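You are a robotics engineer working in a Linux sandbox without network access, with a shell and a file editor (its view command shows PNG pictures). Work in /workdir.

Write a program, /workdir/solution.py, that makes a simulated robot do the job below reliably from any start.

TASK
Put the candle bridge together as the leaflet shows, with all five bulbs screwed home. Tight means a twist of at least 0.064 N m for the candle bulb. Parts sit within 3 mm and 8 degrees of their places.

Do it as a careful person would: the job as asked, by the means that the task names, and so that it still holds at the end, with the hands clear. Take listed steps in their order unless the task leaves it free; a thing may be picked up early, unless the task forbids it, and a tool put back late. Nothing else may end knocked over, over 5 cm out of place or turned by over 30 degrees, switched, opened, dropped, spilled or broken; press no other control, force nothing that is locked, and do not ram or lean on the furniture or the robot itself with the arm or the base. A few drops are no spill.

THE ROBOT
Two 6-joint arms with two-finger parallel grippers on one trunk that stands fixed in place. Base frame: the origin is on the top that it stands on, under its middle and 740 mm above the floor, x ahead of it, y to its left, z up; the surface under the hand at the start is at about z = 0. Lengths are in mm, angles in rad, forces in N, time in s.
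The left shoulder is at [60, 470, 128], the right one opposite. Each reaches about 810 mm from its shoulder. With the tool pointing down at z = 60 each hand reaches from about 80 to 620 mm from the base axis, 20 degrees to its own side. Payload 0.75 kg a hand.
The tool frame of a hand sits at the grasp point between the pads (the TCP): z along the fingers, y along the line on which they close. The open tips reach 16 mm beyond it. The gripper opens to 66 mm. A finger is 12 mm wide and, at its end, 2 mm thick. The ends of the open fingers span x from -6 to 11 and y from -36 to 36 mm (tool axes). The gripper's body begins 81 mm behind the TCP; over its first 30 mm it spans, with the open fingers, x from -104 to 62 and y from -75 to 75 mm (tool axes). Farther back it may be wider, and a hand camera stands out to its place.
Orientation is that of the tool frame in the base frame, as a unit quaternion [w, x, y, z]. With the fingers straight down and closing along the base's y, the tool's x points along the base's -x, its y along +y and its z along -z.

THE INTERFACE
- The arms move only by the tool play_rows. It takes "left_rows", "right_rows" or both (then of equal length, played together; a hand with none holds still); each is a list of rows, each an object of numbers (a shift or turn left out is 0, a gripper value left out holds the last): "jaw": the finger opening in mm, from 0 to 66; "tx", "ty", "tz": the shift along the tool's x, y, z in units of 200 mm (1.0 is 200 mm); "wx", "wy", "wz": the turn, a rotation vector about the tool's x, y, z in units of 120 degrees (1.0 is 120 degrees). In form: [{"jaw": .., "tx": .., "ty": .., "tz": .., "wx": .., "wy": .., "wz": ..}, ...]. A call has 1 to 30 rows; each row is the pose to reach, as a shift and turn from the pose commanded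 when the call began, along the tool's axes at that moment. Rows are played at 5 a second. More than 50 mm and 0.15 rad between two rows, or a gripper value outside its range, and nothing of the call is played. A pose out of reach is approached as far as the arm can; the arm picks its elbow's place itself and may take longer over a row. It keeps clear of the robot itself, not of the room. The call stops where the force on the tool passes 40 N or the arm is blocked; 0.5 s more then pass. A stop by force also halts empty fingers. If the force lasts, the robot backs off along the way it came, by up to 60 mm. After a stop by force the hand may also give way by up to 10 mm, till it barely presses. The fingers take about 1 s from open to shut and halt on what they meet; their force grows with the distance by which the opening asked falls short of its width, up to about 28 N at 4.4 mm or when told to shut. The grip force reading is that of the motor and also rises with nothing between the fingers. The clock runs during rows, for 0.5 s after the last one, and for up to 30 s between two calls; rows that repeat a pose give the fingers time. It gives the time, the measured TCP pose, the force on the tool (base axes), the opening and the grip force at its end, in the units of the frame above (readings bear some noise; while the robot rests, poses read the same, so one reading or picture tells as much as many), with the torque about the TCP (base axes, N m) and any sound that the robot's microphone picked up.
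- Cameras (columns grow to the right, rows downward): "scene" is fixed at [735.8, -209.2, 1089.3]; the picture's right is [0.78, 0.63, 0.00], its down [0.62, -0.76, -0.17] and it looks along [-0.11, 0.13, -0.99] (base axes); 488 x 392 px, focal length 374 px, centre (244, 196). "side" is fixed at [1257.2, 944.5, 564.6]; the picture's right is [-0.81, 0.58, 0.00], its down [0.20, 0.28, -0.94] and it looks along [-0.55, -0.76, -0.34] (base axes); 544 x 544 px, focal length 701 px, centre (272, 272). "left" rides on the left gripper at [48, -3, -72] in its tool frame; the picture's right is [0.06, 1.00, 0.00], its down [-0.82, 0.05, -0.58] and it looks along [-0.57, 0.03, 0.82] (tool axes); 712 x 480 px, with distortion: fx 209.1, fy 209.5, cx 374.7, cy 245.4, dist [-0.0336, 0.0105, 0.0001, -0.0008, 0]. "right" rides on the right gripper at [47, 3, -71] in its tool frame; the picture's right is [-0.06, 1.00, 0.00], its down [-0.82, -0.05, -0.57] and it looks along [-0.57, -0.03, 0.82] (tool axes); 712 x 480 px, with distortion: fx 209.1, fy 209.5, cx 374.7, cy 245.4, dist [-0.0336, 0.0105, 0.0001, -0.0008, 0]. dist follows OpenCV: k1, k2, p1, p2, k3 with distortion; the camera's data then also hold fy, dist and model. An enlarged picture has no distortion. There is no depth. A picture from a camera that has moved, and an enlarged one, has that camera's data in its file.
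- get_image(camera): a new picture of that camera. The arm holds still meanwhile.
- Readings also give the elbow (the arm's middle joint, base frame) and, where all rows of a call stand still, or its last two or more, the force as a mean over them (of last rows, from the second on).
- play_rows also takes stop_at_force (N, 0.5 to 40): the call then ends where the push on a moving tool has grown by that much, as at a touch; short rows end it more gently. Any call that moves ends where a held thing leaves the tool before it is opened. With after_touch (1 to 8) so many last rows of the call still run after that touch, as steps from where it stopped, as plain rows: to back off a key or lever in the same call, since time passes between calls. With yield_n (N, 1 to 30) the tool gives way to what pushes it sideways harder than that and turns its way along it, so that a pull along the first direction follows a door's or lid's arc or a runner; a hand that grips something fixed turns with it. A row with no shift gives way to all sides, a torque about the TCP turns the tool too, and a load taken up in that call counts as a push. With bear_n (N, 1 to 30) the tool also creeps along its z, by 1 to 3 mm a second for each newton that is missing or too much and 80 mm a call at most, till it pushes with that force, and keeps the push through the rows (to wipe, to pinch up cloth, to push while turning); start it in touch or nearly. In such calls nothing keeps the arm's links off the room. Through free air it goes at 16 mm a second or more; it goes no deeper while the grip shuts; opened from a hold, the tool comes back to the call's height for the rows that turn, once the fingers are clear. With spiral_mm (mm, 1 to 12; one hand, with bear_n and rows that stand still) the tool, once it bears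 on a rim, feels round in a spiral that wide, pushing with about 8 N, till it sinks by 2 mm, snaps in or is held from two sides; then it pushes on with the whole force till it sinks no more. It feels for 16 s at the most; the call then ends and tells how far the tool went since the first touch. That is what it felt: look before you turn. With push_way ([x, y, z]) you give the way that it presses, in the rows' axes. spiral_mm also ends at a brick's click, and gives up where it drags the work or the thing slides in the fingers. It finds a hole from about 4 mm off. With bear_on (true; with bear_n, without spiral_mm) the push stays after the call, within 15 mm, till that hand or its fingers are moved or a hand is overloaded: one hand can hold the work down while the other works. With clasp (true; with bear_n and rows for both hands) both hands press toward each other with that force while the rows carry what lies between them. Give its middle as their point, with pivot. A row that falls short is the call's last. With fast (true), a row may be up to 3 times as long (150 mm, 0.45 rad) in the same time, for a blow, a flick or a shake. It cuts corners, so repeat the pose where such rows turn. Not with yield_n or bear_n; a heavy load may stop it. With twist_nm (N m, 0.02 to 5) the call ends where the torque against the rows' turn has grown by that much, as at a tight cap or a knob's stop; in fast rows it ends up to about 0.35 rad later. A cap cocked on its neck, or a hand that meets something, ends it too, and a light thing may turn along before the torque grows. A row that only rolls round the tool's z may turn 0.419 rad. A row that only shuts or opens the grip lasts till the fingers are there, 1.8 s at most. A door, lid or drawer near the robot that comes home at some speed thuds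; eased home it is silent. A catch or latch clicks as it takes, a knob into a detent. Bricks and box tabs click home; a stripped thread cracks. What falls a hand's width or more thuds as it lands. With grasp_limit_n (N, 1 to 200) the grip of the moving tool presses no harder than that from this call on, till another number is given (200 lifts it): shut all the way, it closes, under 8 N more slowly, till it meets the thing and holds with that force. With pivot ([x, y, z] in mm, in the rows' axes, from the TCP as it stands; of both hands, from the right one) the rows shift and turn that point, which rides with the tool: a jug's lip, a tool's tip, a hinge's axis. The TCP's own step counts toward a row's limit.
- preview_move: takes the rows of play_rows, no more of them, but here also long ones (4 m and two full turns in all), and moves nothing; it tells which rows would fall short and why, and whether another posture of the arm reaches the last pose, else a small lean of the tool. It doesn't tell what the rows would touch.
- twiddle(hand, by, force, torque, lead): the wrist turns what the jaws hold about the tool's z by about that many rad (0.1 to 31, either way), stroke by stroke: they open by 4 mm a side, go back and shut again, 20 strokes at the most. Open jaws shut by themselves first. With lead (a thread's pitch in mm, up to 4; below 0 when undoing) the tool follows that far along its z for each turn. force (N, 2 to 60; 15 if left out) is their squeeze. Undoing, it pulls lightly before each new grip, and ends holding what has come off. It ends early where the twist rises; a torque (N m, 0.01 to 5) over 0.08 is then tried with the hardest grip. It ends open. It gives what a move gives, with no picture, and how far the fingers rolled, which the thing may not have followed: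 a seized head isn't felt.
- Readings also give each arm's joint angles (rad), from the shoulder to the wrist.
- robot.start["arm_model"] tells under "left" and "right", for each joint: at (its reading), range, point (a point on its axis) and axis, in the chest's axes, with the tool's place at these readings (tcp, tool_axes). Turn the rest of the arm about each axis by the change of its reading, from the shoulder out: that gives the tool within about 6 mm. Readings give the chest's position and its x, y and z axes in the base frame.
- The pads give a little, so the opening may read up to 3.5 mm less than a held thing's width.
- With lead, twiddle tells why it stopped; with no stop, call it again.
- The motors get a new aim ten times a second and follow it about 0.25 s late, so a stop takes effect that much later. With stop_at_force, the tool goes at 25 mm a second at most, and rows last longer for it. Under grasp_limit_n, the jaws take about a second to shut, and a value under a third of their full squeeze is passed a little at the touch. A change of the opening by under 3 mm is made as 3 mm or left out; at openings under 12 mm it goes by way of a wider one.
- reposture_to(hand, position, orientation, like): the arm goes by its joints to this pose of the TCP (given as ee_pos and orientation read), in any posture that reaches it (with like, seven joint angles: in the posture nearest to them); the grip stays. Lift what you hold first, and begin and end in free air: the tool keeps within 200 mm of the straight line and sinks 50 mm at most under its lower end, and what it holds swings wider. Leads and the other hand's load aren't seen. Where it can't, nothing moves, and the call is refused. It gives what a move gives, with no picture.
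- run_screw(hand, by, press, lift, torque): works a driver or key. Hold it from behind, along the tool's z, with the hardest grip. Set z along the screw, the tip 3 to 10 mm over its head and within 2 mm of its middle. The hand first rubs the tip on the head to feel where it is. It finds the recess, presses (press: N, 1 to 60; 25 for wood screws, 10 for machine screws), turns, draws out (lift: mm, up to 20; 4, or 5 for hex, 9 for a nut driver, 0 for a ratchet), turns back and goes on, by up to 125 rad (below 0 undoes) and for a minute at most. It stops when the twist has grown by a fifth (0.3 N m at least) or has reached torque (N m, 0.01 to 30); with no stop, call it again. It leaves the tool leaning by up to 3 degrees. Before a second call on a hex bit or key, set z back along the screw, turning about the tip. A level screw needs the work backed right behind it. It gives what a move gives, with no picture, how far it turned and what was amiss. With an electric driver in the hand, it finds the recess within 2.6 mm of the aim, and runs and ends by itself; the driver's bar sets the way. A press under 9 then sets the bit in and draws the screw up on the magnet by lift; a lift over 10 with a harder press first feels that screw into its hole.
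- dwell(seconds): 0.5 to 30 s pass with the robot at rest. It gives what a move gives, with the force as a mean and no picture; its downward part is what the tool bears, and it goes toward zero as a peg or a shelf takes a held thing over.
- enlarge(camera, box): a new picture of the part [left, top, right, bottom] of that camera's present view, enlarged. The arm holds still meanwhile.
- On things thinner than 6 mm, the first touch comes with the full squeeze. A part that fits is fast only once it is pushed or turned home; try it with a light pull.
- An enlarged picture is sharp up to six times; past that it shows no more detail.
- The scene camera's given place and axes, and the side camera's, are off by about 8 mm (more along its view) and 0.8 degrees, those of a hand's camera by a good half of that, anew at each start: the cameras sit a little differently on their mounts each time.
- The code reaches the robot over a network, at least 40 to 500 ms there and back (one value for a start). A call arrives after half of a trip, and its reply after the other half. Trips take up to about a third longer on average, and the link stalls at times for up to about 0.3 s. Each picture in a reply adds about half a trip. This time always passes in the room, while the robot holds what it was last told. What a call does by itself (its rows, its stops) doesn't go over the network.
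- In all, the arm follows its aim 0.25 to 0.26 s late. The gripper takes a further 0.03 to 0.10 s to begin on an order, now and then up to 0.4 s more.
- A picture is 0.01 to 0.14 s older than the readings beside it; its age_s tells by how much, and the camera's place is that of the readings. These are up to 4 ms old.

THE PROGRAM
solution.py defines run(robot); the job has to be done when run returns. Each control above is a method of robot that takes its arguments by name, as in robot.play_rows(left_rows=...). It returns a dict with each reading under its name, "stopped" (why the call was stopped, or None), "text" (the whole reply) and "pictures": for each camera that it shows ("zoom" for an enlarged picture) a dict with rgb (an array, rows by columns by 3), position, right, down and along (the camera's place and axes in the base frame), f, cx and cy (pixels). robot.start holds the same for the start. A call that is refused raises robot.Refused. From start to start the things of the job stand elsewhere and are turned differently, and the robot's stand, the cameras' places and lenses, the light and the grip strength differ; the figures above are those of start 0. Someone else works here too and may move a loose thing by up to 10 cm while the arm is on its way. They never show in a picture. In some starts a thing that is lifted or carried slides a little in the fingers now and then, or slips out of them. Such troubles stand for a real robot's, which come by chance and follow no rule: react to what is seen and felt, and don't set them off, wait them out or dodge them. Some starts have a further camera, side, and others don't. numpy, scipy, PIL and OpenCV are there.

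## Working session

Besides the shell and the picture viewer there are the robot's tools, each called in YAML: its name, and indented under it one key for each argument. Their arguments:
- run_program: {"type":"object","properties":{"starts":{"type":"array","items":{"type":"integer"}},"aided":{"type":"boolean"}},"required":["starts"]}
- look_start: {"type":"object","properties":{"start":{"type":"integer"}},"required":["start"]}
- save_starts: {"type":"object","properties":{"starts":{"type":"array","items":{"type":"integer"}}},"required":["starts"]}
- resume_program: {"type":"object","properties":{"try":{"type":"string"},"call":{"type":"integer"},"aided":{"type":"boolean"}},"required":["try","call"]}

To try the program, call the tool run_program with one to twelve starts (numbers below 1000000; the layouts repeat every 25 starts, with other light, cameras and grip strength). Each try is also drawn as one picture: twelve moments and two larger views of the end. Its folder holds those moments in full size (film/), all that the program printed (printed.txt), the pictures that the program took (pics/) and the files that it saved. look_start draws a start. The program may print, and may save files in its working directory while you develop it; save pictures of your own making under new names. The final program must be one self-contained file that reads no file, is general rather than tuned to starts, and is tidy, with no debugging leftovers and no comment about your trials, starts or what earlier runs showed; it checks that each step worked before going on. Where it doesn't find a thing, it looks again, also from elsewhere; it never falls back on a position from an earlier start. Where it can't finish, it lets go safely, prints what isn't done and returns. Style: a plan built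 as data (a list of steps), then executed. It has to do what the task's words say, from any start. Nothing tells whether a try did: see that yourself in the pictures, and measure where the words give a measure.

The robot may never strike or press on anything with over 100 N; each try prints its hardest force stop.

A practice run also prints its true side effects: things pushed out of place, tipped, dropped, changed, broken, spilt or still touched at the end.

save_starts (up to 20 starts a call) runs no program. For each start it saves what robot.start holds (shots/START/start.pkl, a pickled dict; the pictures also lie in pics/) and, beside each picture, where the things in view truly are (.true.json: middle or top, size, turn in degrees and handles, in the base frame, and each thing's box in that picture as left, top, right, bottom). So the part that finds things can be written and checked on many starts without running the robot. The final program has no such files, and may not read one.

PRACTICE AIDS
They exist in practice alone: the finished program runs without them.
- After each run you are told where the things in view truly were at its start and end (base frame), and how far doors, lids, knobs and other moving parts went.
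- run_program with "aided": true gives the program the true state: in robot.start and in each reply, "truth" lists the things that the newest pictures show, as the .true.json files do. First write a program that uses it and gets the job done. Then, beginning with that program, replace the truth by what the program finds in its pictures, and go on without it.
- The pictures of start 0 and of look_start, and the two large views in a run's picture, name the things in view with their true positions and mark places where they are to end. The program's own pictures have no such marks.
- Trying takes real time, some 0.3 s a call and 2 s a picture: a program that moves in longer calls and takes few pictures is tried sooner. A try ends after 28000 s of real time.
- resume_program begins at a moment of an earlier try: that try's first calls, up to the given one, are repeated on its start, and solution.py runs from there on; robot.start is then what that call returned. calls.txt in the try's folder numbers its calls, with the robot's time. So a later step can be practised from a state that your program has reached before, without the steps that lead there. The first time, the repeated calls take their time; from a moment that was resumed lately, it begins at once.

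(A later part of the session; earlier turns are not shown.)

```bash
cd /workdir; cat src/c_vision.py; cat dev/xlog.py dev/build.py
```

```text
# ---------------------------------------------------------------- pictures and edge fitting

def ramp(x, low, high):
    return np.clip((x - low) / (high - low), 0, 1)


def paint_likeness(rgb):
    """For white-balanced colours: how well each one suits each paint, from 0 to 1."""
    r, g, b = (rgb[..., k] + 6 for k in range(3))
    light, warm, yellow = (r + g + b) / 3, g / r, b / g
    red = ramp(warm, 0.72, 0.45) * ramp(yellow, 0.55, 0.8)
    return np.stack([
        red,
        ramp(b / r, 0.62, 0.4) * ramp(yellow, 0.9, 0.65) * ramp(warm, 0.25, 0.4),
        ramp(g / np.maximum(r, b), 1.1, 1.35),
        ramp(b / r, 0.65, 0.8) * ramp(warm, 1.25, 1.1) * ramp(light, 40, 80),
        ramp(yellow, 0.92, 0.78) * ramp(warm, 0.6, 0.72) * ramp(light, 40, 70),
        ramp(b / r, 0.9, 0.78) * ramp(warm, 0.45, 0.55),
        ramp(light, 70, 35),
        np.full(r.shape, 0.7, np.float32)], -1)


def directed_edges(rgb):
    """Edge strength from 0 to 1 for eight directions of the normal."""
    tone = np.sqrt(rgb + 8)
    gx, gy = (cv2.Sobel(tone, -1, *d, scale=1 / 8) for d in ((1, 0), (0, 1)))
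    xx, xy, yy = (gx * gx).sum(-1), (gx * gy).sum(-1), (gy * gy).sum(-1)
    total = xx + yy + 1e-6
    around = cv2.blur(np.sqrt(total), (7, 7))
    ridge = np.maximum(np.sqrt(total) - 0.6 * around, 0)
    strength = ridge / (ridge + 0.3 + 0.5 * around)
    edges = np.empty((8,) + total.shape, np.float32)
    for k in range(8):
        c, s = float(np.cos(k * np.pi / 8)), float(np.sin(k * np.pi / 8))
        edges[k] = strength * np.square(np.square((c * c * xx + 2 * c * s * xy + s * s * yy) / total))
    return edges


def direction_bins(normal):
    return np.round(np.arctan2(normal[..., 1], normal[..., 0]) * 8 / np.pi).astype(int) % 8


class View:
    """A picture without distortion, with the pose of its camera (x right, y down, z along)."""

    def __init__(self, pixels, f, middle, T, balance=(1, 1, 1)):
        self.pixels, self.f, self.middle, self.T = pixels, f, np.asarray(middle, float), T
        self.height, self.width = pixels.shape[:2]
        self.balance, self.blurs, self.maps = np.float32(balance), {}, {}

    @property
    def rgb(self):
        clipped = ramp(self.pixels.min(-1, keepdims=True).astype(np.float32), 235, 255)
        return self.pixels * (self.balance + (1 - self.balance) * clipped)

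    def part(self, low, high, shrink=1.0):
        """The part of the view between two corners, shrunk."""
        size = np.array([self.width, self.height])
        low = np.clip(low, 0, size - 16 * shrink).astype(int)
        high = np.clip(high, low + 16 * shrink, size).astype(int)
        pixels = self.pixels[low[1]:high[1], low[0]:high[0]]
        if shrink > 1:
            pixels = cv2.resize(pixels, None, fx=1 / shrink, fy=1 / shrink, interpolation=cv2.INTER_AREA)
        return View(pixels, self.f / shrink, (self.middle - low + 0.5) / shrink - 0.5, self.T, self.balance)

    def around(self, X, radius, finest=0.0):
        """The part of the view that shows a ball about a point, with pixels no finer than so many mm."""
        scale = self.f / max(apply(inverse(self.T), X)[2], 30)
        uv, reach = self.project(X), radius * scale * 1.15 + 8
        return self.part(uv - reach, uv + reach, max(1.0, scale * finest))

    def shrunk(self, shrink):
        return self.part(np.zeros(2), np.array([self.width, self.height]), shrink)

    @property
    def eye(self):
        return self.T[:3, 3]

    def project(self, X):
        local = apply(inverse(self.T), X)
        return local[..., :2] / np.maximum(local[..., 2:], 1e-3) * self.f + self.middle

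    def rays(self, uv):
        xy = (np.asarray(uv, float) - self.middle) / self.f
        return np.concatenate([xy, np.ones(xy.shape[:-1] + (1,))], -1) @ self.T[:3, :3].T

    def on_level(self, uv, z):
        rays = self.rays(uv)
        return self.eye + rays * ((z - self.eye[2]) / rays[..., 2:])

    def contains(self, uv, margin=3):
        return (uv >= margin).all(-1) & (uv[..., 0] < self.width - margin) & (uv[..., 1] < self.height - margin)

    def slopes(self, X):
        """How the picture of each point moves as the point does: N x 2 x 3."""
        local = apply(inverse(self.T), X)
        J = np.zeros((len(X), 2, 3))
        J[:, 0, 0] = J[:, 1, 1] = 1
        J[:, :, 2] = -local[:, :2] / local[:, 2:]
        return J * (self.f / local[:, 2])[:, None, None] @ self.T[:3, :3].T

    def blurred(self, sigma):
        if sigma not in self.blurs:
            self.blurs[sigma] = cv2.GaussianBlur(self.rgb, (0, 0), sigma)
        return self.blurs[sigma]

    def edge_maps(self, shrink):
        """Edge strength in eight directions, and paint likeness, on a picture shrunk by a whole number."""
        if shrink not in self.maps:
            h, w = self.height // shrink, self.width // shrink
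            small = cv2.resize(self.rgb[:h * shrink, :w * shrink], (w, h), interpolation=cv2.INTER_AREA)
            small = cv2.GaussianBlur(small, (0, 0), 0.6)
            self.maps[shrink] = directed_edges(small), paint_likeness(small)
        return self.maps[shrink]


def camera_pose(picture):
    u, _, vt = np.linalg.svd(np.c_[picture['right'], picture['down'], picture['along']])
    return pose(u @ vt, picture['position'])


def view_of(picture, T=None, balance=(1, 1, 1)):
    middle = np.array([picture['cx'], picture['cy']]) - 0.5
    return View(picture['rgb'], picture['f'], middle, camera_pose(picture) if T is None else T, balance)


def grey_balance(view, screens=()):
    """Factors that make the table top, the commonest greyish thing in the workplace, plain grey."""
    X = np.mgrid[200:660:5, -550:550:5, 0:1].reshape(3, -1).T + 0.5
    uv = view.project(X[~hidden(screens, view.eye, X)])
    u, v = uv[view.contains(uv)].astype(int).T
    rgb = view.pixels[v, u] + 1.0
    light = rgb.mean(1)
    tint = rgb / light[:, None]
    centre = np.ones(3)
    for reach in (0.2, 0.1, 0.05):
        near = (np.abs(tint - centre).max(1) < reach) & (light > 60) & (rgb.max(1) < 250)
        if near.sum() > 50:
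            centre = np.median(tint[near], axis=0)
    return np.float32(1 / centre)


class Outline:
    """The edges of some solids that a view shows, as points with normals in the picture."""

    def __init__(self, view, solids, screens=(), spacing=6.0):
        rows = [np.zeros((0, 12))]
        for k, (shape, T) in enumerate(solids):
            eye = apply(inverse(T), view.eye)
            distance = max(dist(eye, shape.centre) - shape.radius / 2, 60)
            uv = view.project(apply(T, shape.centre))
            if distance > 2 * shape.radius and not view.contains(uv, -3 * view.f * shape.radius / distance):
                continue
            edge = shape.outline(eye, spacing * distance / view.f)
            number = 27 * k + isinstance(shape, Block) * (edge[:, 6:9] + 1) @ (9, 3, 1)
            edge = np.c_[apply(T, edge[:, :3]), edge[:, 3:], number, np.full(len(edge), shape.SLACK)]
            edge[:, 3:6], edge[:, 6:9] = edge[:, 3:6] @ T[:3, :3].T, edge[:, 6:9] @ T[:3, :3].T
            edge = edge[view.contains(view.project(edge[:, :3]), 5)]
            others = [s for j, s in enumerate(solids) if j != k]
            rows.append(edge[~hidden(others + list(screens), view.eye, edge[:, :3])])
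        rows = np.vstack(rows)
        self.view, self.X, self.paint, self.number, self.slack = view, rows[:, :3], rows[:, 9].astype(int), *rows[:, 10:].T
        self.uv, self.slopes = view.project(self.X), view.slopes(self.X)
        along = unit(np.einsum('nij,nj->ni', self.slopes, rows[:, 3:6]))
        normal = np.c_[-along[:, 1], along[:, 0]]
        outward = np.einsum('ni,nij,nj->n', normal, self.slopes, rows[:, 6:9])
        self.normal = normal * np.where(outward < 0, -1, 1)[:, None]

    def motion(self, about):
        """How each point moves in the picture with a twist of the solids about a point: N x 2 x 6."""
        return np.concatenate([self.slopes, np.cross((self.X - about)[:, None], self.slopes)], 2)

    def leeway(self):
        """How far each point moves across its edge in the picture as each edge takes up its slack: N x edges."""
        pixels = self.slack * self.view.f / np.linalg.norm(self.X - self.view.eye, axis=1)
        return pixels[:, None] * (self.number[:, None] == np.unique(self.number))

    def scores(self, shifts, shrink):
        """How well the outline lies on edges, for each of some guesses (guesses x N x 2 shifts in pixels)."""
        edges, paints = self.view.edge_maps(shrink)
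        h, w = edges.shape[1:]
        uv = (self.uv + shifts + 0.5) / shrink
        bins = direction_bins(self.normal)
        inner = uv - 1.5 * self.normal
        u, v = np.clip(uv[..., 0], 0, w - 1).astype(int), np.clip(uv[..., 1], 0, h - 1).astype(int)
        iu, iv = np.clip(inner[..., 0], 0, w - 1).astype(int), np.clip(inner[..., 1], 0, h - 1).astype(int)
        return (edges[bins, v, u] * (0.25 + 0.75 * paints[iv, iu, self.paint])).mean(-1)

    def edges_near(self, reach, blur):
        """Edge candidates along each normal: their offsets in pixels and their worth (0 where there is none)."""
        side = int(np.ceil(2 * blur))
        steps = np.arange(-reach - side, reach + side + 1, dtype=np.float32)
        along = np.c_[-self.normal[:, 1], self.normal[:, 0]]
        strip = 0
        for slide in (-1.5, 0, 1.5):
            at = (self.uv + slide * along)[:, None] + steps[:, None] * self.normal[:, None]
            strip = strip + cv2.remap(self.view.blurred(blur), at.astype(np.float32), None, cv2.INTER_LINEAR,
                                      borderMode=cv2.BORDER_REPLICATE) / 3
        n = 2 * reach + 1
        slope = np.linalg.norm(strip[:, 2:] - strip[:, :-2], axis=-1) / 2
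        before, here, after = (slope[:, side - 1 + k:side - 1 + k + n] for k in (-1, 0, 1))
        offsets = steps[side:side + n] + np.clip((after - before) / (2 * (2 * here - before - after) + 1e-6), -0.5, 0.5)
        inner, outer = strip[:, :n], strip[:, 2 * side:]
        contrast = np.linalg.norm(np.sqrt(inner + 8) - np.sqrt(outer + 8), axis=-1)
        likeness = paint_likeness(inner)[np.arange(len(strip)), :, self.paint]
        worth = contrast ** 2 / (contrast ** 2 + 0.6) * (0.25 + 0.75 * likeness)
        worth *= np.sqrt(here / (here.max(1, keepdims=True) + 1e-6))
        return offsets, worth * ((here >= before) & (here > after))


class Fit:
    """A twist (about a point) that lays solids onto their edges, with its covariance.

    Of count edge points in sight, a share was found; least is that share for the worst-supported direction."""

    def __init__(self, twist, about, cov, count=0, found=0.0, least=0.0):
        self.twist, self.about, self.cov, self.count, self.found, self.least = twist, about, cov, count, found, least

    def moved(self, T):
        return nudged(T, self.twist, self.about)


def spread_of(shift, angle):
    """Twist directions scaled by their uncertainty, as columns; each argument is one number or three."""
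    scale = np.r_[np.broadcast_to(shift, 3), np.broadcast_to(angle, 3)]
    return np.diag(scale)[:, scale > 0]


def search_edges(outline, about, spread, finest=1):
    """The best twist within the spread, by a coarse-to-fine random search."""
    rng = np.random.default_rng(0)
    motion = outline.motion(about) @ spread
    n = spread.shape[1]
    flat = motion.reshape(-1, n)
    sizes, axes = np.linalg.eigh(flat.T @ flat / len(motion))
    sizes = np.sqrt(np.maximum(sizes, 1e-9))
    motion = (motion @ axes).astype(np.float32)
    size = np.sqrt(np.prod(np.ptp(outline.uv, axis=0) + 1))
    shrink = int(np.clip(min(sizes.max() / 2, size / 14), finest, 8))
    guesses = rng.normal(size=(900, n)) * np.minimum(1, sizes / shrink) * 1.2
    guesses[0] = 0
    while True:
        for scatter in (1.0, 0.5):
            score = outline.scores(np.einsum('nik,gk->gni', motion, guesses.astype(np.float32)), shrink)
            order = np.argsort(-score * np.exp(-0.012 * (guesses ** 2).sum(1)))[:24]
            best, guesses = guesses[order], np.repeat(guesses[order], 12, 0)
            guesses += rng.normal(size=guesses.shape) * np.minimum(0.6, scatter * shrink / sizes)
            guesses[::12] = best
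        if shrink <= finest:
            return spread @ axes @ best[0]
        shrink = max(finest, shrink // 2)


def fit_edges(view, solids, about, spread, screens=(), search=True, blur=1.0, coarse=2):
    """Fit solids, as one rigid body, to a view; spread holds the uncertain twists as columns."""
    twist, n = np.zeros(6), spread.shape[1]
    nothing = Fit(twist, about, spread @ spread.T)
    if search:
        outline = Outline(view, solids, screens, 10.0)
        if len(outline.X) < 8:
            return nothing
        twist = search_edges(outline, about, spread, coarse)
    z = np.linalg.lstsq(spread, twist, rcond=None)[0]
    for reach, widths in ((7, (3.0, 2.0, 1.5)), (4, (1.4, 1.0, 0.8, 0.8))):
        outline = Outline(view, [(shape, nudged(T, spread @ z, about)) for shape, T in solids], screens, 7.0)
        if len(outline.X) < 8:
            return nothing
        rigid = np.einsum('ni,nik->nk', outline.normal, outline.motion(about + (spread @ z)[:3])) @ spread
        J, (offsets, worth) = np.c_[rigid, outline.leeway()], outline.edges_near(reach, blur)
        step = np.zeros(J.shape[1])
        for width in np.array(widths) * max(1.0, blur):
            share = worth * np.exp(-0.5 * ((offsets - (J @ step)[:, None]) / width) ** 2)
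            total = share.sum(1)
            aim = (share * offsets).sum(1) / (total + 1e-9)
            found = total / (total + 0.12)
            information = J.T @ (J * found[:, None]) / width ** 2 + np.eye(len(step))
            step = np.linalg.solve(information, J.T @ (found * aim) / width ** 2 - np.r_[z, 0 * step[n:]])
        z = z + step[:n]
    least = np.linalg.eigvals(np.linalg.solve(rigid.T @ rigid / width ** 2 + np.eye(n), information[:n, :n])).real.min()
    return Fit(spread @ z, about, spread @ np.linalg.inv(information)[:n, :n] @ spread.T, len(found), found.mean(), least)
import pickle, time, traceback, sys, types
np.set_printoptions(precision=1,suppress=True,linewidth=200)
_F=open('log.txt','w');_S=dict(n=0,t=0,pic=None,last=None);_V=[];_real_print=print
def log(*a): _real_print('%4d %4d'%(_S['n'],_S['t']),*a,file=_F,flush=True)
def print(*a): log('PRINT',*a);_real_print('%d'%_S['n'],*[str(x)[:110] for x in a])
class Spy:
    def __init__(s,r): s.r=r;s.start=r.start;s.Refused=r.Refused
    def __getattr__(s,name):
        def f(**k):
            out=getattr(s.r,name)(**k);_S['n']+=1;_S['t']=out.get('t',_S['t']);_S['last']=out
            if out.get('pictures'): _S['pic']=_S['n']
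            x=[l for l in out['text'].split('\n') if any(w in l.lower() for w in('sound','hear','short'))] if name=='play_rows' else 0
            if x or out.get('stopped'): log('REPLY',out.get('stopped'),x)
            return out
        return f
def wrap(cls,name,after=None,before=None):
    old=getattr(cls,name)
    def f(*a,**k):
        if before: before(*a,**k)
        out=old(*a,**k)
        if after: after(out,*a,**k)
        return out
    setattr(cls,name,f)
def keepv(tag,view,**k): _V.append(dict(tag=tag,n=_S['pic'],f=view.f,middle=view.middle,T=view.T.copy(),balance=view.balance,**k))
def tw(A,B,p=(0,0,0)): return np.r_[apply(B,p)-apply(A,p)],round(angle_between(A[:3,2],B[:3,2])/DEG,1)
def gname(G,tool):
    if abs(G[1,2])>.7: return 'ends'
    return 'h%d/%d%s'%(apply(inverse(G),PAD)[2]+.5,round(np.degrees(np.arctan2(-G[0,2],-G[2,2]))),'r%d'%np.degrees(np.arcsin(tool[2,1])) if abs(tool[2,1])>.05 else '')
def sname(s): return '%s%s'%(s.fixture or 'table',np.int_(s.mouth[:2]))
def _fb(out,job,arm,view,about,spread):
    T,f=out;W=job.world.fixtures['bridge'];l=apply(inverse(W),about);log('    bridge n%d f%.2f l%.2f'%(f.count,f.found,f.least),apply(T,l)-about,twist_between(W,T)[3:]/DEG);keepv('bridge',view,pose=T,tool=arm.tool,opening=arm.opening)
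wrap(Job,'fit_bridge',_fb)
def _fp(out,job,view,shape,T,spread,screens):
    kind=[k for k in SHAPES if SHAPES[k] is shape][0];T2,f=out;who=sys._getframe(2).f_code.co_name
    log('    %s %s n%d f%.2f l%.2f'%(who,kind,f.count,f.found,f.least),*tw(T,T2,shape.centre),*((apply(T2,shape.centre),'tilt%d'%(angle_between(T2[:3,2],UP)/DEG)) if who=='pinpoint' else ()));keepv(who,view,kind=kind,pose=T2,prior=T)
wrap(Job,'fit_part',_fp)
wrap(Job,'take',before=lambda job,c:log('TAKE',c.arm.side,c.part.kind,c.part.centre,'tilt%d'%(angle_between(c.part.axis,UP)/DEG),gname(c.grip,c.tool),'jaw%d'%c.jaw,'>',sname(c.spot),'%.1f'%c.cost,'cpu%d'%time.process_time()))
wrap(Job,'insert',before=lambda job,arm,spot,tool,jaw,room:log('INSERT',spot.kind,sname(spot),gname(arm.held.grip,tool),'jaw%d'%jaw,'q',arm.joints_for(tool)))
wrap(Job,'set_down',before=lambda job,arm,spot,tool,jaw:log('SETDOWN',spot.kind,sname(spot),gname(arm.held.grip,tool)))
wrap(Job,'let_go',before=lambda job,arm,jaw,T:log('  let go, foot off rest',(arm.tool@arm.held.grip)[:3,3]-T[:3,3],'F',arm.reply[arm.side+'_force']))
wrap(Job,'screw',before=lambda job,seat:log('SCREW',sname(seat)))
wrap(Job,'inspect',before=lambda job,k:log('INSPECT',k))
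wrap(Job,'search',before=lambda job,k:print('SEARCH',k))
wrap(Job,'bulb_depth',lambda out,job,arm,b:log('  depth %.2f'%out[1],out[0]))
wrap(Job,'follow_part',lambda out,*a:out or log('  follow_part failed'))
wrap(Job,'calibrate',lambda out,job,a:log('CAL',a.side,a.amiss*AMISS*([1000]*6+[1]*3+[1000]*3+[1]*3+[1000]*2),a.balance*100))
def _sv(out,job):
    log('SURVEY',{k:(T[:2,3].round().tolist(),round(float(np.degrees(np.arctan2(T[1,0],T[0,0]))),1)) for k,T in job.world.fixtures.items()},[len(job.world.loose(k)) for k in COUNTS])
    for p in job.world.loose(): log('    ',p.kind,p.centre.round(),'tilt%d'%(angle_between(p.axis,UP)/DEG),'%.2f'%p.share)
wrap(Job,'survey',_sv)
wrap(World,'update',lambda out,w,view,around,radius,*a:radius>160 or (log('    update',[(p.kind,np.int_(p.centre).tolist(),int(angle_between(p.axis,UP)/DEG),round(float(p.share),2)) for p in out]),keepv('update',view,parts=[(p.kind,p.T) for p in w.parts])))
wrap(Arm,'settle',lambda out,arm,T,tol=0,*a:log('    settle',out,'calls',_S['n']-_S['n0']),lambda *a:_S.update(n0=_S['n']))
wrap(Arm,'grip',lambda out,arm,jaw,*a:log('  grip',round(float(jaw)),out,'Tq',arm.reply[arm.side+'_torque'],'F',arm.reply[arm.side+'_force']),lambda arm,jaw,*a:jaw and arm.jaw==0 and not arm.held and log('  before opening Tq',arm.reply[arm.side+'_torque'],'F',arm.reply[arm.side+'_force']))
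_ls=longest_stroke
def longest_stroke(*a):
    o=_ls(*a);o and log('  stroke',o[0].side,gname(o[1],np.eye(4)),'from %d arc %d'%(o[2]/DEG,o[3]/DEG));return o
wrap(Job,'__init__',lambda out,job,robot:_S.update(job=job))
_run=run
def run(robot):
    try: _run(Spy(robot))
    except Exception: print(traceback.format_exc().split('\n')[-2]);log(traceback.format_exc())
    finally:
        pickle.dump(_V,open('views.pkl','wb'));w=_S['job'].world
        if w: print('END cpu%d'%time.process_time(),'seated',[sum(p.kind==k for p in w.seated()) for k in COUNTS],'checked',sum(p.checked for p in w.seated()),'tight',sum(p.tight for p in w.seated()))
import sys,glob,os
"""build.py [experiment.py] -> solution.py"""
files=sorted(glob.glob('/workdir/src/*.py'))
s=''.join(open(f).read() for f in files)
for f in sys.argv[1:]: s+='\n\n'+open(f).read()
compile(s,'solution.py','exec')
open('/workdir/solution.py','w').write(s);print(len(s.splitlines()),'lines')
```

```bash
cd /workdir; cat dev/x10.py; cat dev/xbase.py; cat dev/show.py; cat dev/lib.py; ls runs | tail -20
```

```text
import pickle
np.set_printoptions(precision=1,suppress=True,linewidth=200)
def jac(q):
    T=chain(q)[2];return np.moveaxis(twist_between(T,chain(q+1e-4*np.eye(6))[2])/1e-4,0,1)
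_read=Arm.read
def fused(self,reply):
    _read(self,reply)
    j=np.array(reply[self.side+'_joint angles'])[[0,1,3,4,5,6]]*([-1,1,1,-1,1,-1] if self.side=='left' else 1)
    J=jac(self.q)/np.array([.05]*3+[.0007]*3)[:,None]
    self.q=self.q+np.linalg.solve(J.T@J+np.eye(6)/.0007**2,(j-self.q)/.0007**2)
def run(robot):
    global PLAY
    arms={s:Arm(robot,s) for s in('left','right')};P0=PLAY.copy();P1=np.array([4.6,12,9,3,3.5,5.6])/1000
    for s in arms: arms[s].follow(arms[s].joints_for(parking(arms[s]))[None])
    R={}
    for side,p,tilt,roll,sw in (('left',(424,92,230),12,0,0),('left',(440,300,150),0,60,0),('right',(475,-33,200),45,0,0),('right',(424,-170,210),35,90,20)):
        a=arms[side];T=reaching(a,p,tilt,roll,sw)
        a.follow(a.joints_for(shifted(T,60*UP))[None]);print(side,a.q)
        for name in ('old','new','inc','inc1','fixw'):
            PLAY=P0 if name=='old' else P1;Arm.read=_read if name=='old' else fused
            a.slide(shifted(T,18*UP));a.slide(shifted(T,8*UP));a.slide(shifted(T,4*UP));extra=np.zeros(3);E=[];last0=0
            for k in range(12):
                z0=a.tool[2,3];goal=np.r_[T[:2,3],z0-2]
                if name in('old','new'): a.slide(pose(T[:3,:3],goal+extra),4,touching=True)
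                elif name=='fixw':
                    dq=np.r_[np.linalg.solve(jac(a.q)[:3,:3],goal+extra-a.tool[:3,3]),0,0,0];a.play(np.array([a.q+dq/2,a.q+dq]),touching=True)
                else:
                    d=(goal-a.tool[:3,3])*(.7,.7,1);dq=np.linalg.solve(jac(a.q),np.r_[d,0,0,0]);c=a.command+dq
                    if abs(dq[0])>.0005: c[0]=a.q[0]+dq[0]+(PLAY[0]*np.sign(dq[0]))+last0
                    a.send(np.linspace(a.command,c,3 if name=='inc' else 2)[1:])
                m=a.tool[:3,3]-goal;extra=np.clip(extra-.4*m,-4,4);E.append(m)
            E=np.array(E);R.setdefault(name,[]).append(E);print(' ',name,'lat',np.hypot(E[:,0],E[:,1]),'z',E[:,2].round().astype(int))
        a.follow(a.joints_for(shifted(T,60*UP))[None])
        if p[1]==300: a.follow(a.joints_for(parking(a))[None])
    for n in R: E=np.vstack([e[2:] for e in R[n]]);print(n,'%.2f %.2f'%(np.sqrt((E[:,:2]**2).sum(1).mean()),np.sqrt((E[:,2]**2).mean())))
import pickle, time
np.set_printoptions(precision=2,suppress=True,linewidth=170)
LOG=[]
def keep(tag,view,arm=None,**kw):
    LOG.append(dict(tag=tag,pic=dict(rgb=np.clip(view.rgb,0,255).astype(np.uint8),f=view.f,cx=view.middle[0]+.5,cy=view.middle[1]+.5),T=view.T.copy(),tool=None if arm is None else arm.tool,opening=None if arm is None else arm.opening,side=None if arm is None else arm.side,**kw))
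def save(): pickle.dump(LOG,open('log.pkl','wb'))
def rough_fingers(T,w):
    return [(Hull([(x,s*(w/2+y),z) for x,y,z in [(-8,-1,17),(13,-1,17),(-8,4,17),(13,4,17),(-25,-1,-75),(25,-1,-75),(-25,55,-70),(25,55,-70),(-20,60,-45),(22,60,-45)]]),T) for s in(-1,1)]
def radial(a,p,tilt=0,roll=0,daz=0):
    return pose(tool_axes(np.arctan2(p[1]-a.shoulder[1],p[0]-a.shoulder[0])+daz*DEG,tilt*DEG,roll*DEG),p)
def jgo(a,T):
    q=a.joints_for(T)
    if not within_limits(q): print('LIMIT',q);return False
    a.follow(q[None]);return True
def sight(a,B,zoom=2,at=None,extra=(),verbose=True):
    v=a.look(zoom,at);T0=v.T.copy()
    f=fit_edges([v],B,v.eye.copy(),a.camera_spread()*1.2,rough_fingers(a.tool,a.opening)+list(extra))
    v.T=inverse(f.moved(pose()))@v.T
    f=fit_edges([v],B,v.eye.copy(),spread_of(4,.02),rough_fingers(v.T@inverse(a.mount),a.opening)+list(extra),search=False)
    v.T=inverse(f.moved(pose()))@v.T;d=twist_between(T0,v.T)
    if f.found>.5: a.learn(v.T,f.cov)
    if verbose: print('sight',a.side,'%.2f'%f.found,f.count,d[:3],d[3:]/DEG)
    return v
def xcal(a,Tb):
    B=placed(BRIDGE,Tb);s=a.outward
    for (x,y,z),tilt,roll,daz in (((-20,150,230),10,0,0),((0,110,230),25,70,0),((-10,60,240),35,170*s*0+150,0),((10,180,200),20,-80,-50*s),((-40,120,220),35,-20,45*s),((0,100,220),15,-150,0),((-20,200,170),45,0,-20*s)):
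        if jgo(a,radial(a,apply(Tb,(x,y*s,z)),tilt,roll,daz)):
            keep('cal',sight(a,B,1.6),a)
    print((a.amiss*AMISS*([1000]*6+[1]*3+[1000]*3+[1]*3+[1000]*2)).round(1));print((np.sqrt(np.diag(a.doubt))*AMISS*([1000]*6+[1]*3+[1000]*3+[1]*3+[1000]*2)).round(1))
def truth_bridge(robot):
    t=[t for t in robot.start['truth'] if t['name']=='candle bridge'][0]
    return pose(rot_z((t['yaw']-90)*DEG),(t['centre'][0],t['centre'][1],0))
def fixed_look(robot,cam,T,at,zoom):
    p=robot.start['pictures'][cam];size=np.array(p['rgb'].shape[1::-1],float);l=apply(inverse(T),at);c=np.array([p['cx'],p['cy']])+p['f']*l[:2]/l[2]
    c=np.clip(c-size/zoom/2,0,size-size/zoom)
    return View(robot.enlarge(camera=cam,box=[int(round(x)) for x in (*c,*(c+size/zoom))])['pictures']['zoom'],T)
rough_fingers=fingers
def fitpart(v,kind,T,spread,screens,search=True):
    sh=SHAPES[kind];f=fit_edges([v],[(sh,T)],apply(T,sh.centre),spread,screens,search=search,blur=1.3);return f.moved(T),f
def grasp_pose(Tp,h,R,zp=11): return pose(R,apply(Tp,(0,0,h))-R@[4.5,0,zp])
def rd(a,tag=''):
    r=a.reply;s=a.side;print(tag,'t%.0f'%r['t'],'F',r[s+'_force'],'Tq',r[s+'_torque'],'open',r[s+'_opening'],r[s+'_gripper_force'],r['stopped'] or '', [l for l in r['text'].split('\n') if 'sound' in l.lower() or 'hear' in l.lower()])
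def inhand(a,kind,G,tag):
    T=a.tool@G;v=a.look(3,apply(T,SHAPES[kind].centre*.6));T=a.tool@G
    T2,f=fitpart(v,kind,T,spread_of(2,.08),fingers(a.tool,a.opening));G2=inverse(a.tool)@T2
    print(tag,'inhand %.2f'%f.found,f.count,'foot',G2[:3,3],'axis',G2[:3,2]*57.3,'sd',np.sqrt(np.diag(f.cov))*[1,1,1,57,57,57]);keep(tag,v,a,kind=kind,part=T2);return G2
def xpick(a,kind,foot,h,tilt,roll,force=200,daz=0,axis=UP):
    Tp=axis_pose(foot,axis);R=radial(a,foot,tilt,roll,daz)[:3,:3];w=SHAPES[kind].r*2+14
    a.jaw=float(w);T=grasp_pose(Tp,h,R)
    jgo(a,shifted(T,(0,0,150)));jgo(a,shifted(T,-R[:,2]*60))
    v=a.look(3,apply(Tp,SHAPES[kind].centre));Tp,f=fitpart(v,kind,Tp,spread_of((4,4,.7),.01),fingers(a.tool,a.opening));keep('pre',v,a,kind=kind,part=Tp)
    print(kind,'seen',Tp[:3,3],'%.2f'%f.found)
    T=grasp_pose(Tp,h,R);a.settle(shifted(T,-R[:,2]*25));print('miss',a.settle(T))
    t0=a.tool;a.grip(0,force);rd(a,'grip');print('moved by grip',twist_between(t0,a.tool)[:3])
    G=inverse(a.tool)@Tp;print('expected foot',G[:3,3],G[:3,2]*57.3)
    a.slide(shifted(a.tool,(0,0,30)),10);rd(a,'lift');G=inhand(a,kind,G,'lifted');a.slide(shifted(a.tool,(0,0,190-a.tool[2,3])));return G
def aligned(a,G,foot,R):
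    R=turn(turn_onto(R@G[:3,2],UP))@R;return pose(R,foot-R@G[:3,3])
def xplace(a,kind,G,mouth,R,depth,B,off=(0,0,0),high=210):
    mouth=np.array(mouth)
    T=aligned(a,G,mouth+[0,0,15],R);jgo(a,shifted(T,(0,0,max(high-T[2,3],20))));a.slide(T)
    G=inhand(a,kind,G,'over');keep('w',sight(a,B,1.6,mouth,[(SHAPES[kind],a.tool@G)]),a)
    T=aligned(a,G,mouth+[0,0,3]+off,R);print('miss',a.settle(T,(.6,.6,1.5),G[:3,3],10));rd(a,'above')
    for d in depth:
        a.slide(aligned(a,G,mouth+[0,0,-d]+off,R),4,touching=True);rd(a,'down %d %s'%(d,apply(a.tool,G[:3,3])-mouth))
    return inhand(a,kind,G,'in')
def xrelease(a,kind,G,B):
    Tp=a.tool@G;a.grip(SHAPES[kind].r*2+12);a.slide(shifted(a.tool,-a.tool[:3,2]*45+[0,0,10]),10)
    keep('after',a.look(3,Tp[:3,3]),a);a.slide(shifted(a.tool,(0,0,max(10,220-a.tool[2,3]))))
def ckpt(robot,name,**things):
    arms=[a for a in things.values() if isinstance(a,Arm)]
    for a in arms: a.robot=None
    pickle.dump(things,open(name+'.pkl','wb'))
    for a in arms: a.robot=robot
    print('CKPT',name,'t',arms[0].reply['t'])
def extra(r):
    return [l for l in r['text'].split('\n') if not any(l.startswith(k) for k in('t:','left_','right_','chest','left joints','right joints'))]
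def strokes(a,top,n,force,span=2.4,parts=3,press=1.0,hh=18):
    for k in range(n):
        a.grip(30)
        q=a.q.copy();q[5]=-span/2;a.play(np.linspace(a.q,q,int(abs(a.q[5]-q[5])/.14)+2)[1:])
        v=a.look(4,top+[0,0,15]);Tp,f=fitpart(v,'bulb',pose(p=top-[0,0,7]),spread_of((.5,.5,4),.015),fingers(a.tool,a.opening))
        print('stroke',k,'force',force,'depth',Tp[:3,3]-top,'tilt',Tp[:2,2]*57,'%.2f'%f.found)
        T=grasp_pose(pose(p=np.r_[top[:2],Tp[2,3]]),hh,turn(turn_onto(a.tool[:3,2],-UP))@a.tool[:3,:3]);a.settle(T)
        a.grip(0,force);T0=a.tool
        for j in range(parts):
            P=np.array([nudged(T0,np.r_[0,0,-press-.3*s,0,0,-s],top) for s in np.linspace(j*span/parts,(j+1)*span/parts,8)[1:]])
            a.play(a.joints_for(P),touching=True);r=a.reply
            print('    lag5 %.1f'%((a.q-a.command)[5]*1000),'Tq',r['left_torque'],'F',r['left_force'],r['left_opening'],r['left_gripper_force'],(a.tool[:3,3]-P[-1][:3,3]).round(1),extra(r))
import sys,types
def register():
    m=types.ModuleType('sol');sys.modules['sol']=m
    for k,c in list(globals().items()):
        if isinstance(c,type) and c.__module__ in(__name__,'builtins','__main__') and k[0].isupper(): c.__module__='sol';setattr(m,k,c)
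register()
def restore(robot,path):
    d=pickle.load(open(path,'rb'))
    for a in d.values():
        if isinstance(a,Arm): a.robot=robot
    return d
"""show.py run n1 n2 ... [cols] : overlays of logged fits"""
from lib import *
run=sys.argv[1];ns=[int(x) for x in sys.argv[2:] if x.isdigit()];opts=[x for x in sys.argv[2:] if not x.isdigit()]
V=pickle.load(open('../runs/%s/views.pkl'%run,'rb'));ims=[]
scale=float(next((o[2:] for o in opts if o.startswith('s=')),1));cols=int(next((o[2:] for o in opts if o.startswith('c=')),2))
P=picmap(run)
for n in ns:
    p=loadpic(P[n])
    recs=[v for v in V if v['n']==n];groups=[];view=view_of(p,recs[0]['T'] if recs else None);screens=[]
    for v in recs:
        if v['tag']=='bridge': groups=[g for g in groups if g[1]!=(0,255,255)]+[(placed(BRIDGE,v['pose']),(0,255,255))];screens=fingers(v['tool'],v['opening'])
        elif v['tag']=='update': groups+=[([(SHAPES[k],T)],(0,0,255)) for k,T in v['parts']]
        else: groups.append(([(SHAPES[v['kind']],v['pose'])],(255,0,255)))
    ims.append(draw(view,[] if 'raw' in opts else groups,scale,screens,'%d %s'%(n,' '.join(sorted({v['tag'] for v in recs}))),7))
sheet(ims,cols)
import glob,os,pickle,json,sys,time
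os.environ['OPENBLAS_NUM_THREADS']='1'
exec(compile(''.join(open(f).read() for f in sorted(glob.glob('/workdir/src/*.py'))),'/workdir/dev/all_src.py','exec'))
open('/workdir/dev/all_src.py','w').write(''.join(open(f).read() for f in sorted(glob.glob('/workdir/src/*.py'))))
np.set_printoptions(precision=2,suppress=True,linewidth=170)
from PIL import Image
def loadpic(f):
    j=json.load(open(f[:-4]+'.json'));j['rgb']=np.array(Image.open(f).convert('RGB'));return j
def draw(view,groups,scale=1,screens=(),text='',spacing=5):
    im=cv2.resize(np.clip(view.rgb,0,255).astype(np.uint8),None,fx=scale,fy=scale,interpolation=cv2.INTER_CUBIC if scale>=1 else cv2.INTER_AREA)
    for solids,col in groups:
        o=Outline(view,solids,screens,spacing/scale)
        for u in o.uv: cv2.circle(im,tuple(np.round(((u+.5)*scale-.5)*16).astype(int)),14,col,-1,cv2.LINE_AA,4)
    cv2.putText(im,text,(4,14),0,.5,(0,0,0),3);cv2.putText(im,text,(4,14),0,.5,(0,255,255),1)
    return im
def sheet(ims,cols,out='/workdir/m.png'):
    H=max(i.shape[0] for i in ims);W=max(i.shape[1] for i in ims);m=np.zeros((H*((len(ims)+cols-1)//cols),W*cols,3),np.uint8)
    for k,i in enumerate(ims): m[k//cols*H:k//cols*H+i.shape[0],k%cols*W:k%cols*W+i.shape[1]]=i
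    Image.fromarray(m).save(out)
def readpose(r,h):
    q=r[h+'_orientation'];return pose(Rotation.from_quat([q[1],q[2],q[3],q[0]]).as_matrix(),r[h+'_ee_pos'])

def picmap(run):
    calls=[int(l.split()[0]) for l in open('/workdir/runs/%s/calls.txt'%run) if l.strip() and l.split()[-1] in('enlarge','get_image')]
    files=sorted((f for f in glob.glob('/workdir/runs/%s/pics/*.png'%run) if not os.path.basename(f).startswith('000_')),key=lambda f:int(os.path.basename(f).split('_')[0]))
    return dict(zip(calls[-len(files):] if len(calls)>len(files) else calls,files))
016_start12
016_start13
016_start14
016_start15
016_start16
016_start17
016_start18
016_start19
016_start20
016_start21
016_start22
016_start23
017_start0
018_start0
018_start3
019_start0
020_start0
021_start0
022_start0
023_start0
```

```bash
cd /workdir; grep -v "^ *[0-9]* *[0-9]*      [a-z]" runs/018_start0/log.txt | head -120
```

```text
  15   10 SURVEY {'bridge': ([444.0, 9.0], -0.0), 'rack': ([499.0, -326.0], 0.0), 'stand': ([515.0, 339.0], -1.7), 'leaflet': ([239.0, 37.0], -1.5), 'edge': ([714.0, 0.0], 0.0)} [4, 5, 5, 5]
  17   26     bridge n584 f0.77 l0.64 [17.  -9.3 -1.5] [ 2.7 -1.4 -1.9]
  19   30     bridge n630 f0.78 l0.71 [ 1.1 -0.6  1. ] [-0.2 -0.4  0.1]
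  21   35     bridge n664 f0.80 l0.63 [0.9 1.5 0.1] [-0.2  0.1 -0.1]
  24   44     bridge n685 f0.79 l0.70 [0.5 0.3 0.4] [ 0.1  0.  -0.1]
  26   48     bridge n469 f0.74 l0.65 [0.7 0.4 0.5] [ 0.   0.3 -0.2]
  28   53     bridge n530 f0.77 l0.70 [ 0.1  0.4 -0.1] [-0.  0. -0.]
  30   61     bridge n686 f0.75 l0.62 [-0.6  0.3 -1.1] [-0.1 -0.   0. ]
  30   61 CAL left [ 12.6   5.9  -0.5 -40.4  -8.  -25.5   0.8   0.2  -2.3   7.8  -7.3  -1.5 -17.3  10.   -0.9  -1.3  -4.7] [ 98.8 101.4 100. ]
  33   72     bridge n547 f0.78 l0.71 [14.9 -7.4  3.1] [ 1.7 -0.6 -1.1]
  35   77     bridge n787 f0.78 l0.66 [-2.4 -1.  -0.5] [0.2 0.  0.1]
  37   81     bridge n637 f0.80 l0.67 [-0.4  0.1  0.5] [-0.1  0.   0. ]
  40   92     bridge n793 f0.79 l0.73 [ 0.5 -0.3 -0.2] [0.  0.1 0. ]
  42   99     bridge n666 f0.76 l0.68 [-0.1  0.   0.2] [ 0.1  0.1 -0. ]
  44  107     bridge n784 f0.75 l0.70 [-0.3  0.2  0.2] [ 0.1 -0.1  0. ]
  46  113     bridge n714 f0.74 l0.67 [-0.6 -0.1 -0.5] [-0.  -0.1 -0.1]
  46  113 CAL right [  2.1   6.4   8.   -5.1  19.2 -16.    0.8   2.5   1.1   2.1  -0.5  -1.3 -10.1   7.4   0.2  -1.7  -8.1] [ 97.7 101.6 100.9]
  46  113 TAKE left tree [545.6 303.   31.6] tilt0 h20/12 jaw32 > bridge[-20  82] 5.7 cpu11
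  49  125     update [('tree', [545, 303, 31], 0, 0.66), ('tree', [585, 252, 23], 0, 0.42)]
  49  125     pinpoint tree n68 f0.78 l0.65 [ 0.1 -0.1 -0.4] 0.8 [545.7 303.   31.2] tilt0
  51  127     pinpoint tree n130 f0.78 l0.71 [-0.   0.1  0. ] 0.2 [545.7 303.1  31.3] tilt0
  52  130     settle [ 0.  -0.1  0.5] calls 1
  55  133     settle [-0.8 -0.1 -0.5] calls 3
  56  135   grip 0 16.5 Tq [0.07, 0.08, 0.01] F [3.9, -1.3, 0.1]
  58  137     check_grip tree n115 f0.72 l0.54 [ 0.4  0.5 -0. ] 0.0
  59  139   grip 0 16.5 Tq [-0.01, -0.05, 0.05] F [-0.7, -0.3, -3.2]
  59  139 INSERT tree bridge[-20  82] h21/12 jaw32 q [-0.8  0.5  1.   0.   1.4  0.1]
  61  142     check_grip tree n87 f0.76 l0.52 [ 0.2 -0.2 -0.4] 0.4
  61  142     bridge n759 f0.71 l0.64 [-0.1  0.1 -0.3] [0. 0. 0.]
  63  146     check_grip tree n87 f0.77 l0.51 [0.  0.1 0. ] 0.3
  63  146     bridge n664 f0.78 l0.67 [-0.1 -0.1  0.3] [ 0.2 -0.   0.1]
  69  153     settle [0.1 0.2 0.8] calls 6
  71  155     check_grip tree n87 f0.77 l0.57 [-0. -0. -0.] 0.1
  72  157   let go, foot off rest [ 1.2 -1.8  7.3] F [3.5, -3.5, 2.9]
  72  157   before opening Tq [0.08, 0.02, -0.03] F [3.5, -3.5, 2.9]
  73  159   grip 32 31.6 Tq [-0.01, -0.08, -0.06] F [1.8, -0.7, 0.5]
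  75  161     bridge n732 f0.70 l0.56 [-0.1 -0.1 -0.8] [ 0.1 -0.1 -0. ]
  75  161     check_seats tree n74 f0.38 l0.28 [ 0.1  1.6 -2.4] 0.7
  75  161 TAKE right tree [424.3  91.1 145.4] tilt0 h20/55 jaw32 > bridge[ 31 -42] 3.0 cpu14
  79  176     update []
  79  176 PRINT a tree is not where it was
  94  185 SURVEY {'bridge': ([444.0, 9.0], -0.0), 'rack': ([499.0, -326.0], 0.0), 'stand': ([515.0, 339.0], -1.7), 'leaflet': ([239.0, 37.0], -1.5), 'edge': ([714.0, 0.0], 0.0)} [4, 5, 5, 5]
  94  185 TAKE right tree [382.6 136.2  25.1] tilt27 h24/65r-21 jaw25 > bridge[ 31 -42] 4.7 cpu19
  97  206     update []
  97  206 PRINT a tree is not where it was
 112  216 SURVEY {'bridge': ([444.0, 9.0], -0.0), 'rack': ([499.0, -326.0], 0.0), 'stand': ([515.0, 339.0], -1.7), 'leaflet': ([239.0, 37.0], -1.5), 'edge': ([714.0, 0.0], 0.0)} [4, 5, 5, 5]
 112  216 TAKE left tree [566.6 215.5  23.6] tilt0 h20/12 jaw32 > bridge[-20  82] 5.7 cpu23
 114  232     update [('bulb', [625, 217, 9], 90, 0.76), ('tree', [585, 252, 23], 0, 0.6), ('tree', [566, 216, 23], 0, 0.56), ('tree', [515, 218, 9], 90, 0.45)]
 114  232     pinpoint tree n62 f0.81 l0.67 [ 0.7 -0.2 -0.7] 0.7 [566.7 216.1  22.9] tilt0
 116  236     pinpoint tree n142 f0.82 l0.74 [-0.  -0.1  0.1] 0.4 [566.7 216.   23. ] tilt0
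 119  240     settle [-0.5 -0.4  1.7] calls 3
 120  241     settle [ 0.3 -0.4 -1. ] calls 1
 121  243   grip 0 16.7 Tq [0.06, 0.09, 0.04] F [0.7, -0.5, 2.9]
 123  245     check_grip tree n125 f0.68 l0.50 [ 0.4  0.5 -0. ] 0.4
 124  247   grip 0 16.7 Tq [0.02, -0.09, 0.07] F [0.0, -0.1, -2.4]
 124  247 INSERT tree bridge[-20  82] h16/12 jaw32 q [-0.8  0.5  1.   0.   1.4  0.1]
 126  250     check_grip tree n90 f0.76 l0.50 [ 0.2 -0.3 -0.5] 0.5
 126  250     bridge n728 f0.66 l0.44 [ 0.   0.  -0.3] [ 0. -0.  0.]
 128  254     check_grip tree n92 f0.76 l0.63 [ 0.1  0.  -0. ] 0.4
 128  254     bridge n679 f0.74 l0.32 [-0.1  0.  -0. ] [ 0.2 -0.1  0.1]
 138  266     settle [-3.6 -5.9  4.2] calls 10
 140  268     check_grip tree n88 f0.71 l0.54 [-0.1  0.1  0.2] 3.4
 142  270     check_grip tree n87 f0.74 l0.63 [-0.3  0.2  0.4] 4.8
 142  270     bridge n596 f0.73 l0.31 [-1.   3.   0.4] [-0.1 -0.2  0.1]
 152  283     settle [ 0.8 -0.3 -2.7] calls 10
 154  285     check_grip tree n100 f0.52 l0.33 [-1.9  2.8  1.8] 22.9
 156  289     check_grip tree n112 f0.56 l0.46 [-0.9  0.7  1.4] 1.8
 156  289     bridge n435 f0.74 l0.59 [ 0.  -0.   0.1] [-0.1  0.  -0.2]
 157  291   grip 0 16.5 Tq [-0.02, -0.01, -0.04] F [6.1, -5.8, 1.1]
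 157  291 INSERT tree bridge[-20  82] h13/-20 jaw32 q [-0.7  0.6  1.1 -0.3  1.4 -1.9]
 159  297     check_grip tree n111 f0.62 l0.38 [-0.1 -0.  -1.2] 2.1
 159  297     bridge n378 f0.79 l0.74 [ 0.3 -0.1 -0.8] [ 0.1 -0.1 -0.1]
 161  300     check_grip tree n104 f0.62 l0.50 [ 0.1 -0.  -0.1] 0.6
 161  300     bridge n344 f0.76 l0.65 [-0.1  0.2 -0.6] [-0.1 -0.1 -0.1]
 169  310     settle [-0.2  0.2  0.3] calls 8
 171  312     check_grip tree n84 f0.53 l0.47 [-0.1 -1.1 -0.6] 0.5
 173  314     check_grip tree n83 f0.53 l0.31 [-0.   0.1 -0.3] 1.9
 173  314     bridge n306 f0.80 l0.71 [ 0.1  0.3 -0.4] [-0.1 -0.1 -0.1]
 176  318     settle [ 0.2  0.2 -0.2] calls 3
 178  320     check_grip tree n84 f0.48 l0.30 [-0.1 -0.1  0.7] 0.5
 180  323     check_grip tree n81 f0.57 l0.46 [-0.1 -0.   0.3] 8.7
 180  323     bridge n313 f0.77 l0.67 [ 0.3  0.3 -0.7] [-0.1 -0.1 -0.1]
 186  331     settle [-0.4 -0.1  0.3] calls 6
 188  333     check_grip tree n98 f0.73 l0.61 [0.1 0.6 1.6] 12.9
 190  335     check_grip tree n95 f0.68 l0.57 [ 0.  -0.1 -0. ] 0.3
 190  335     bridge n322 f0.75 l0.67 [ 0.4  0.4 -0.8] [-0.1  0.  -0.2]
 200  347     settle [ 0.7 -0.4  2. ] calls 10
 202  349     check_grip tree n99 f0.68 l0.55 [0.1 0.1 0.3] 0.2
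 203  351   let go, foot off rest [-0.3 -0.4 -0.2] F [1.5, -0.7, 2.5]
 203  351   before opening Tq [-0.05, 0.06, -0.07] F [1.5, -0.7, 2.5]
 204  353   grip 32 31.6 Tq [-0.04, -0.07, 0.03] F [-2.1, 1.5, -0.3]
 206  355     bridge n506 f0.78 l0.68 [ 0.1  0.  -0.5] [ 0.   0.  -0.1]
 206  355     check_seats tree n83 f0.66 l0.51 [ 0.8 -0.8 -0.1] 0.4
 206  355 TAKE right tree [423.9  93.7 145.4] tilt0 h20/55 jaw32 > bridge[ 31 -42] 3.2 cpu29
 210  371     update []
 210  371 PRINT a tree is not where it was
 225  379 SURVEY {'bridge': ([444.0, 11.0], 0.1), 'rack': ([499.0, -326.0], 0.0), 'stand': ([515.0, 339.0], -1.7), 'leaflet': ([239.0, 37.0], -1.5), 'edge': ([714.0, 0.0], 0.0)} [4, 5, 5, 5]
 225  379 TAKE right tree [385.1 130.7  25.1] tilt13 h24/65r7 jaw25 > bridge[ 31 -42] 5.7 cpu34
 228  401     update []
 228  401 PRINT a tree is not where it was
 243  411 SURVEY {'bridge': ([444.0, 11.0], 0.1), 'rack': ([499.0, -326.0], 0.0), 'stand': ([515.0, 339.0], -1.7), 'leaflet': ([239.0, 37.0], -1.5), 'edge': ([714.0, 0.0], 0.0)} [4, 5, 5, 5]
 243  411 TAKE left tree [586.1 252.4  23.6] tilt0 h20/24 jaw32 > bridge[-20  82] 6.1 cpu39
 245  428     update [('bulb', [626, 218, 9], 90, 0.59), ('tree', [584, 253, 23], 0, 0.51)]
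 245  428     pinpoint tree n70 f0.78 l0.68 [ 0.6 -0.5 -0.8] 0.6 [585.6 252.5  22.8] tilt0
 247  430     pinpoint tree n151 f0.77 l0.55 [0.2 0.3 0.5] 0.0 [585.8 252.8  23.3] tilt0
 248  433     settle [ 0.8 -0.5 -1.2] calls 1
 252  437     settle [-0.   0.9 -1.6] calls 4
 253  439   grip 0 16.5 Tq [-0.06, -0.03, -0.06] F [5.3, -1.4, 0.0]
 255  441     check_grip tree n122 f0.76 l0.64 [ 2.5 -0.5  0. ] 0.7
 256  443   grip 0 16.5 Tq [-0.06, -0.07, -0.05] F [0.6, 0.3, -3.1]
 256  443 INSERT tree bridge[-20  82] h21/25 jaw32 q [-0.8  0.4  1.4  0.   1.   0.1]
 258  446     check_grip tree n88 f0.75 l0.66 [ 0.3 -0.2 -0.3] 0.3
 258  446     bridge n798 f0.74 l0.47 [ 0.4 -0.2 -0. ] [ 0.1  0.2 -0. ]
 260  450     check_grip tree n89 f0.79 l0.73 [-0.2  0.2  0.1] 0.1
 260  450     bridge n825 f0.78 l0.48 [ 0.4 -0.2 -0.2] [ 0.1  0.1 -0.1]
 268  460     settle [-0.3  0.3  0.2] calls 8
 270  462     check_grip tree n96 f0.47 l0.34 [-1.6  1.7  3.4] 8.8
 271  464   let go, foot off rest [-1.7  2.4  4.4] F [-3.7, 4.4, 12.6]
 271  464   before opening Tq [0.15, 0.15, 0.0] F [-3.7, 4.4, 12.6]
 272  465 REPLY None ['heard: thud']
```

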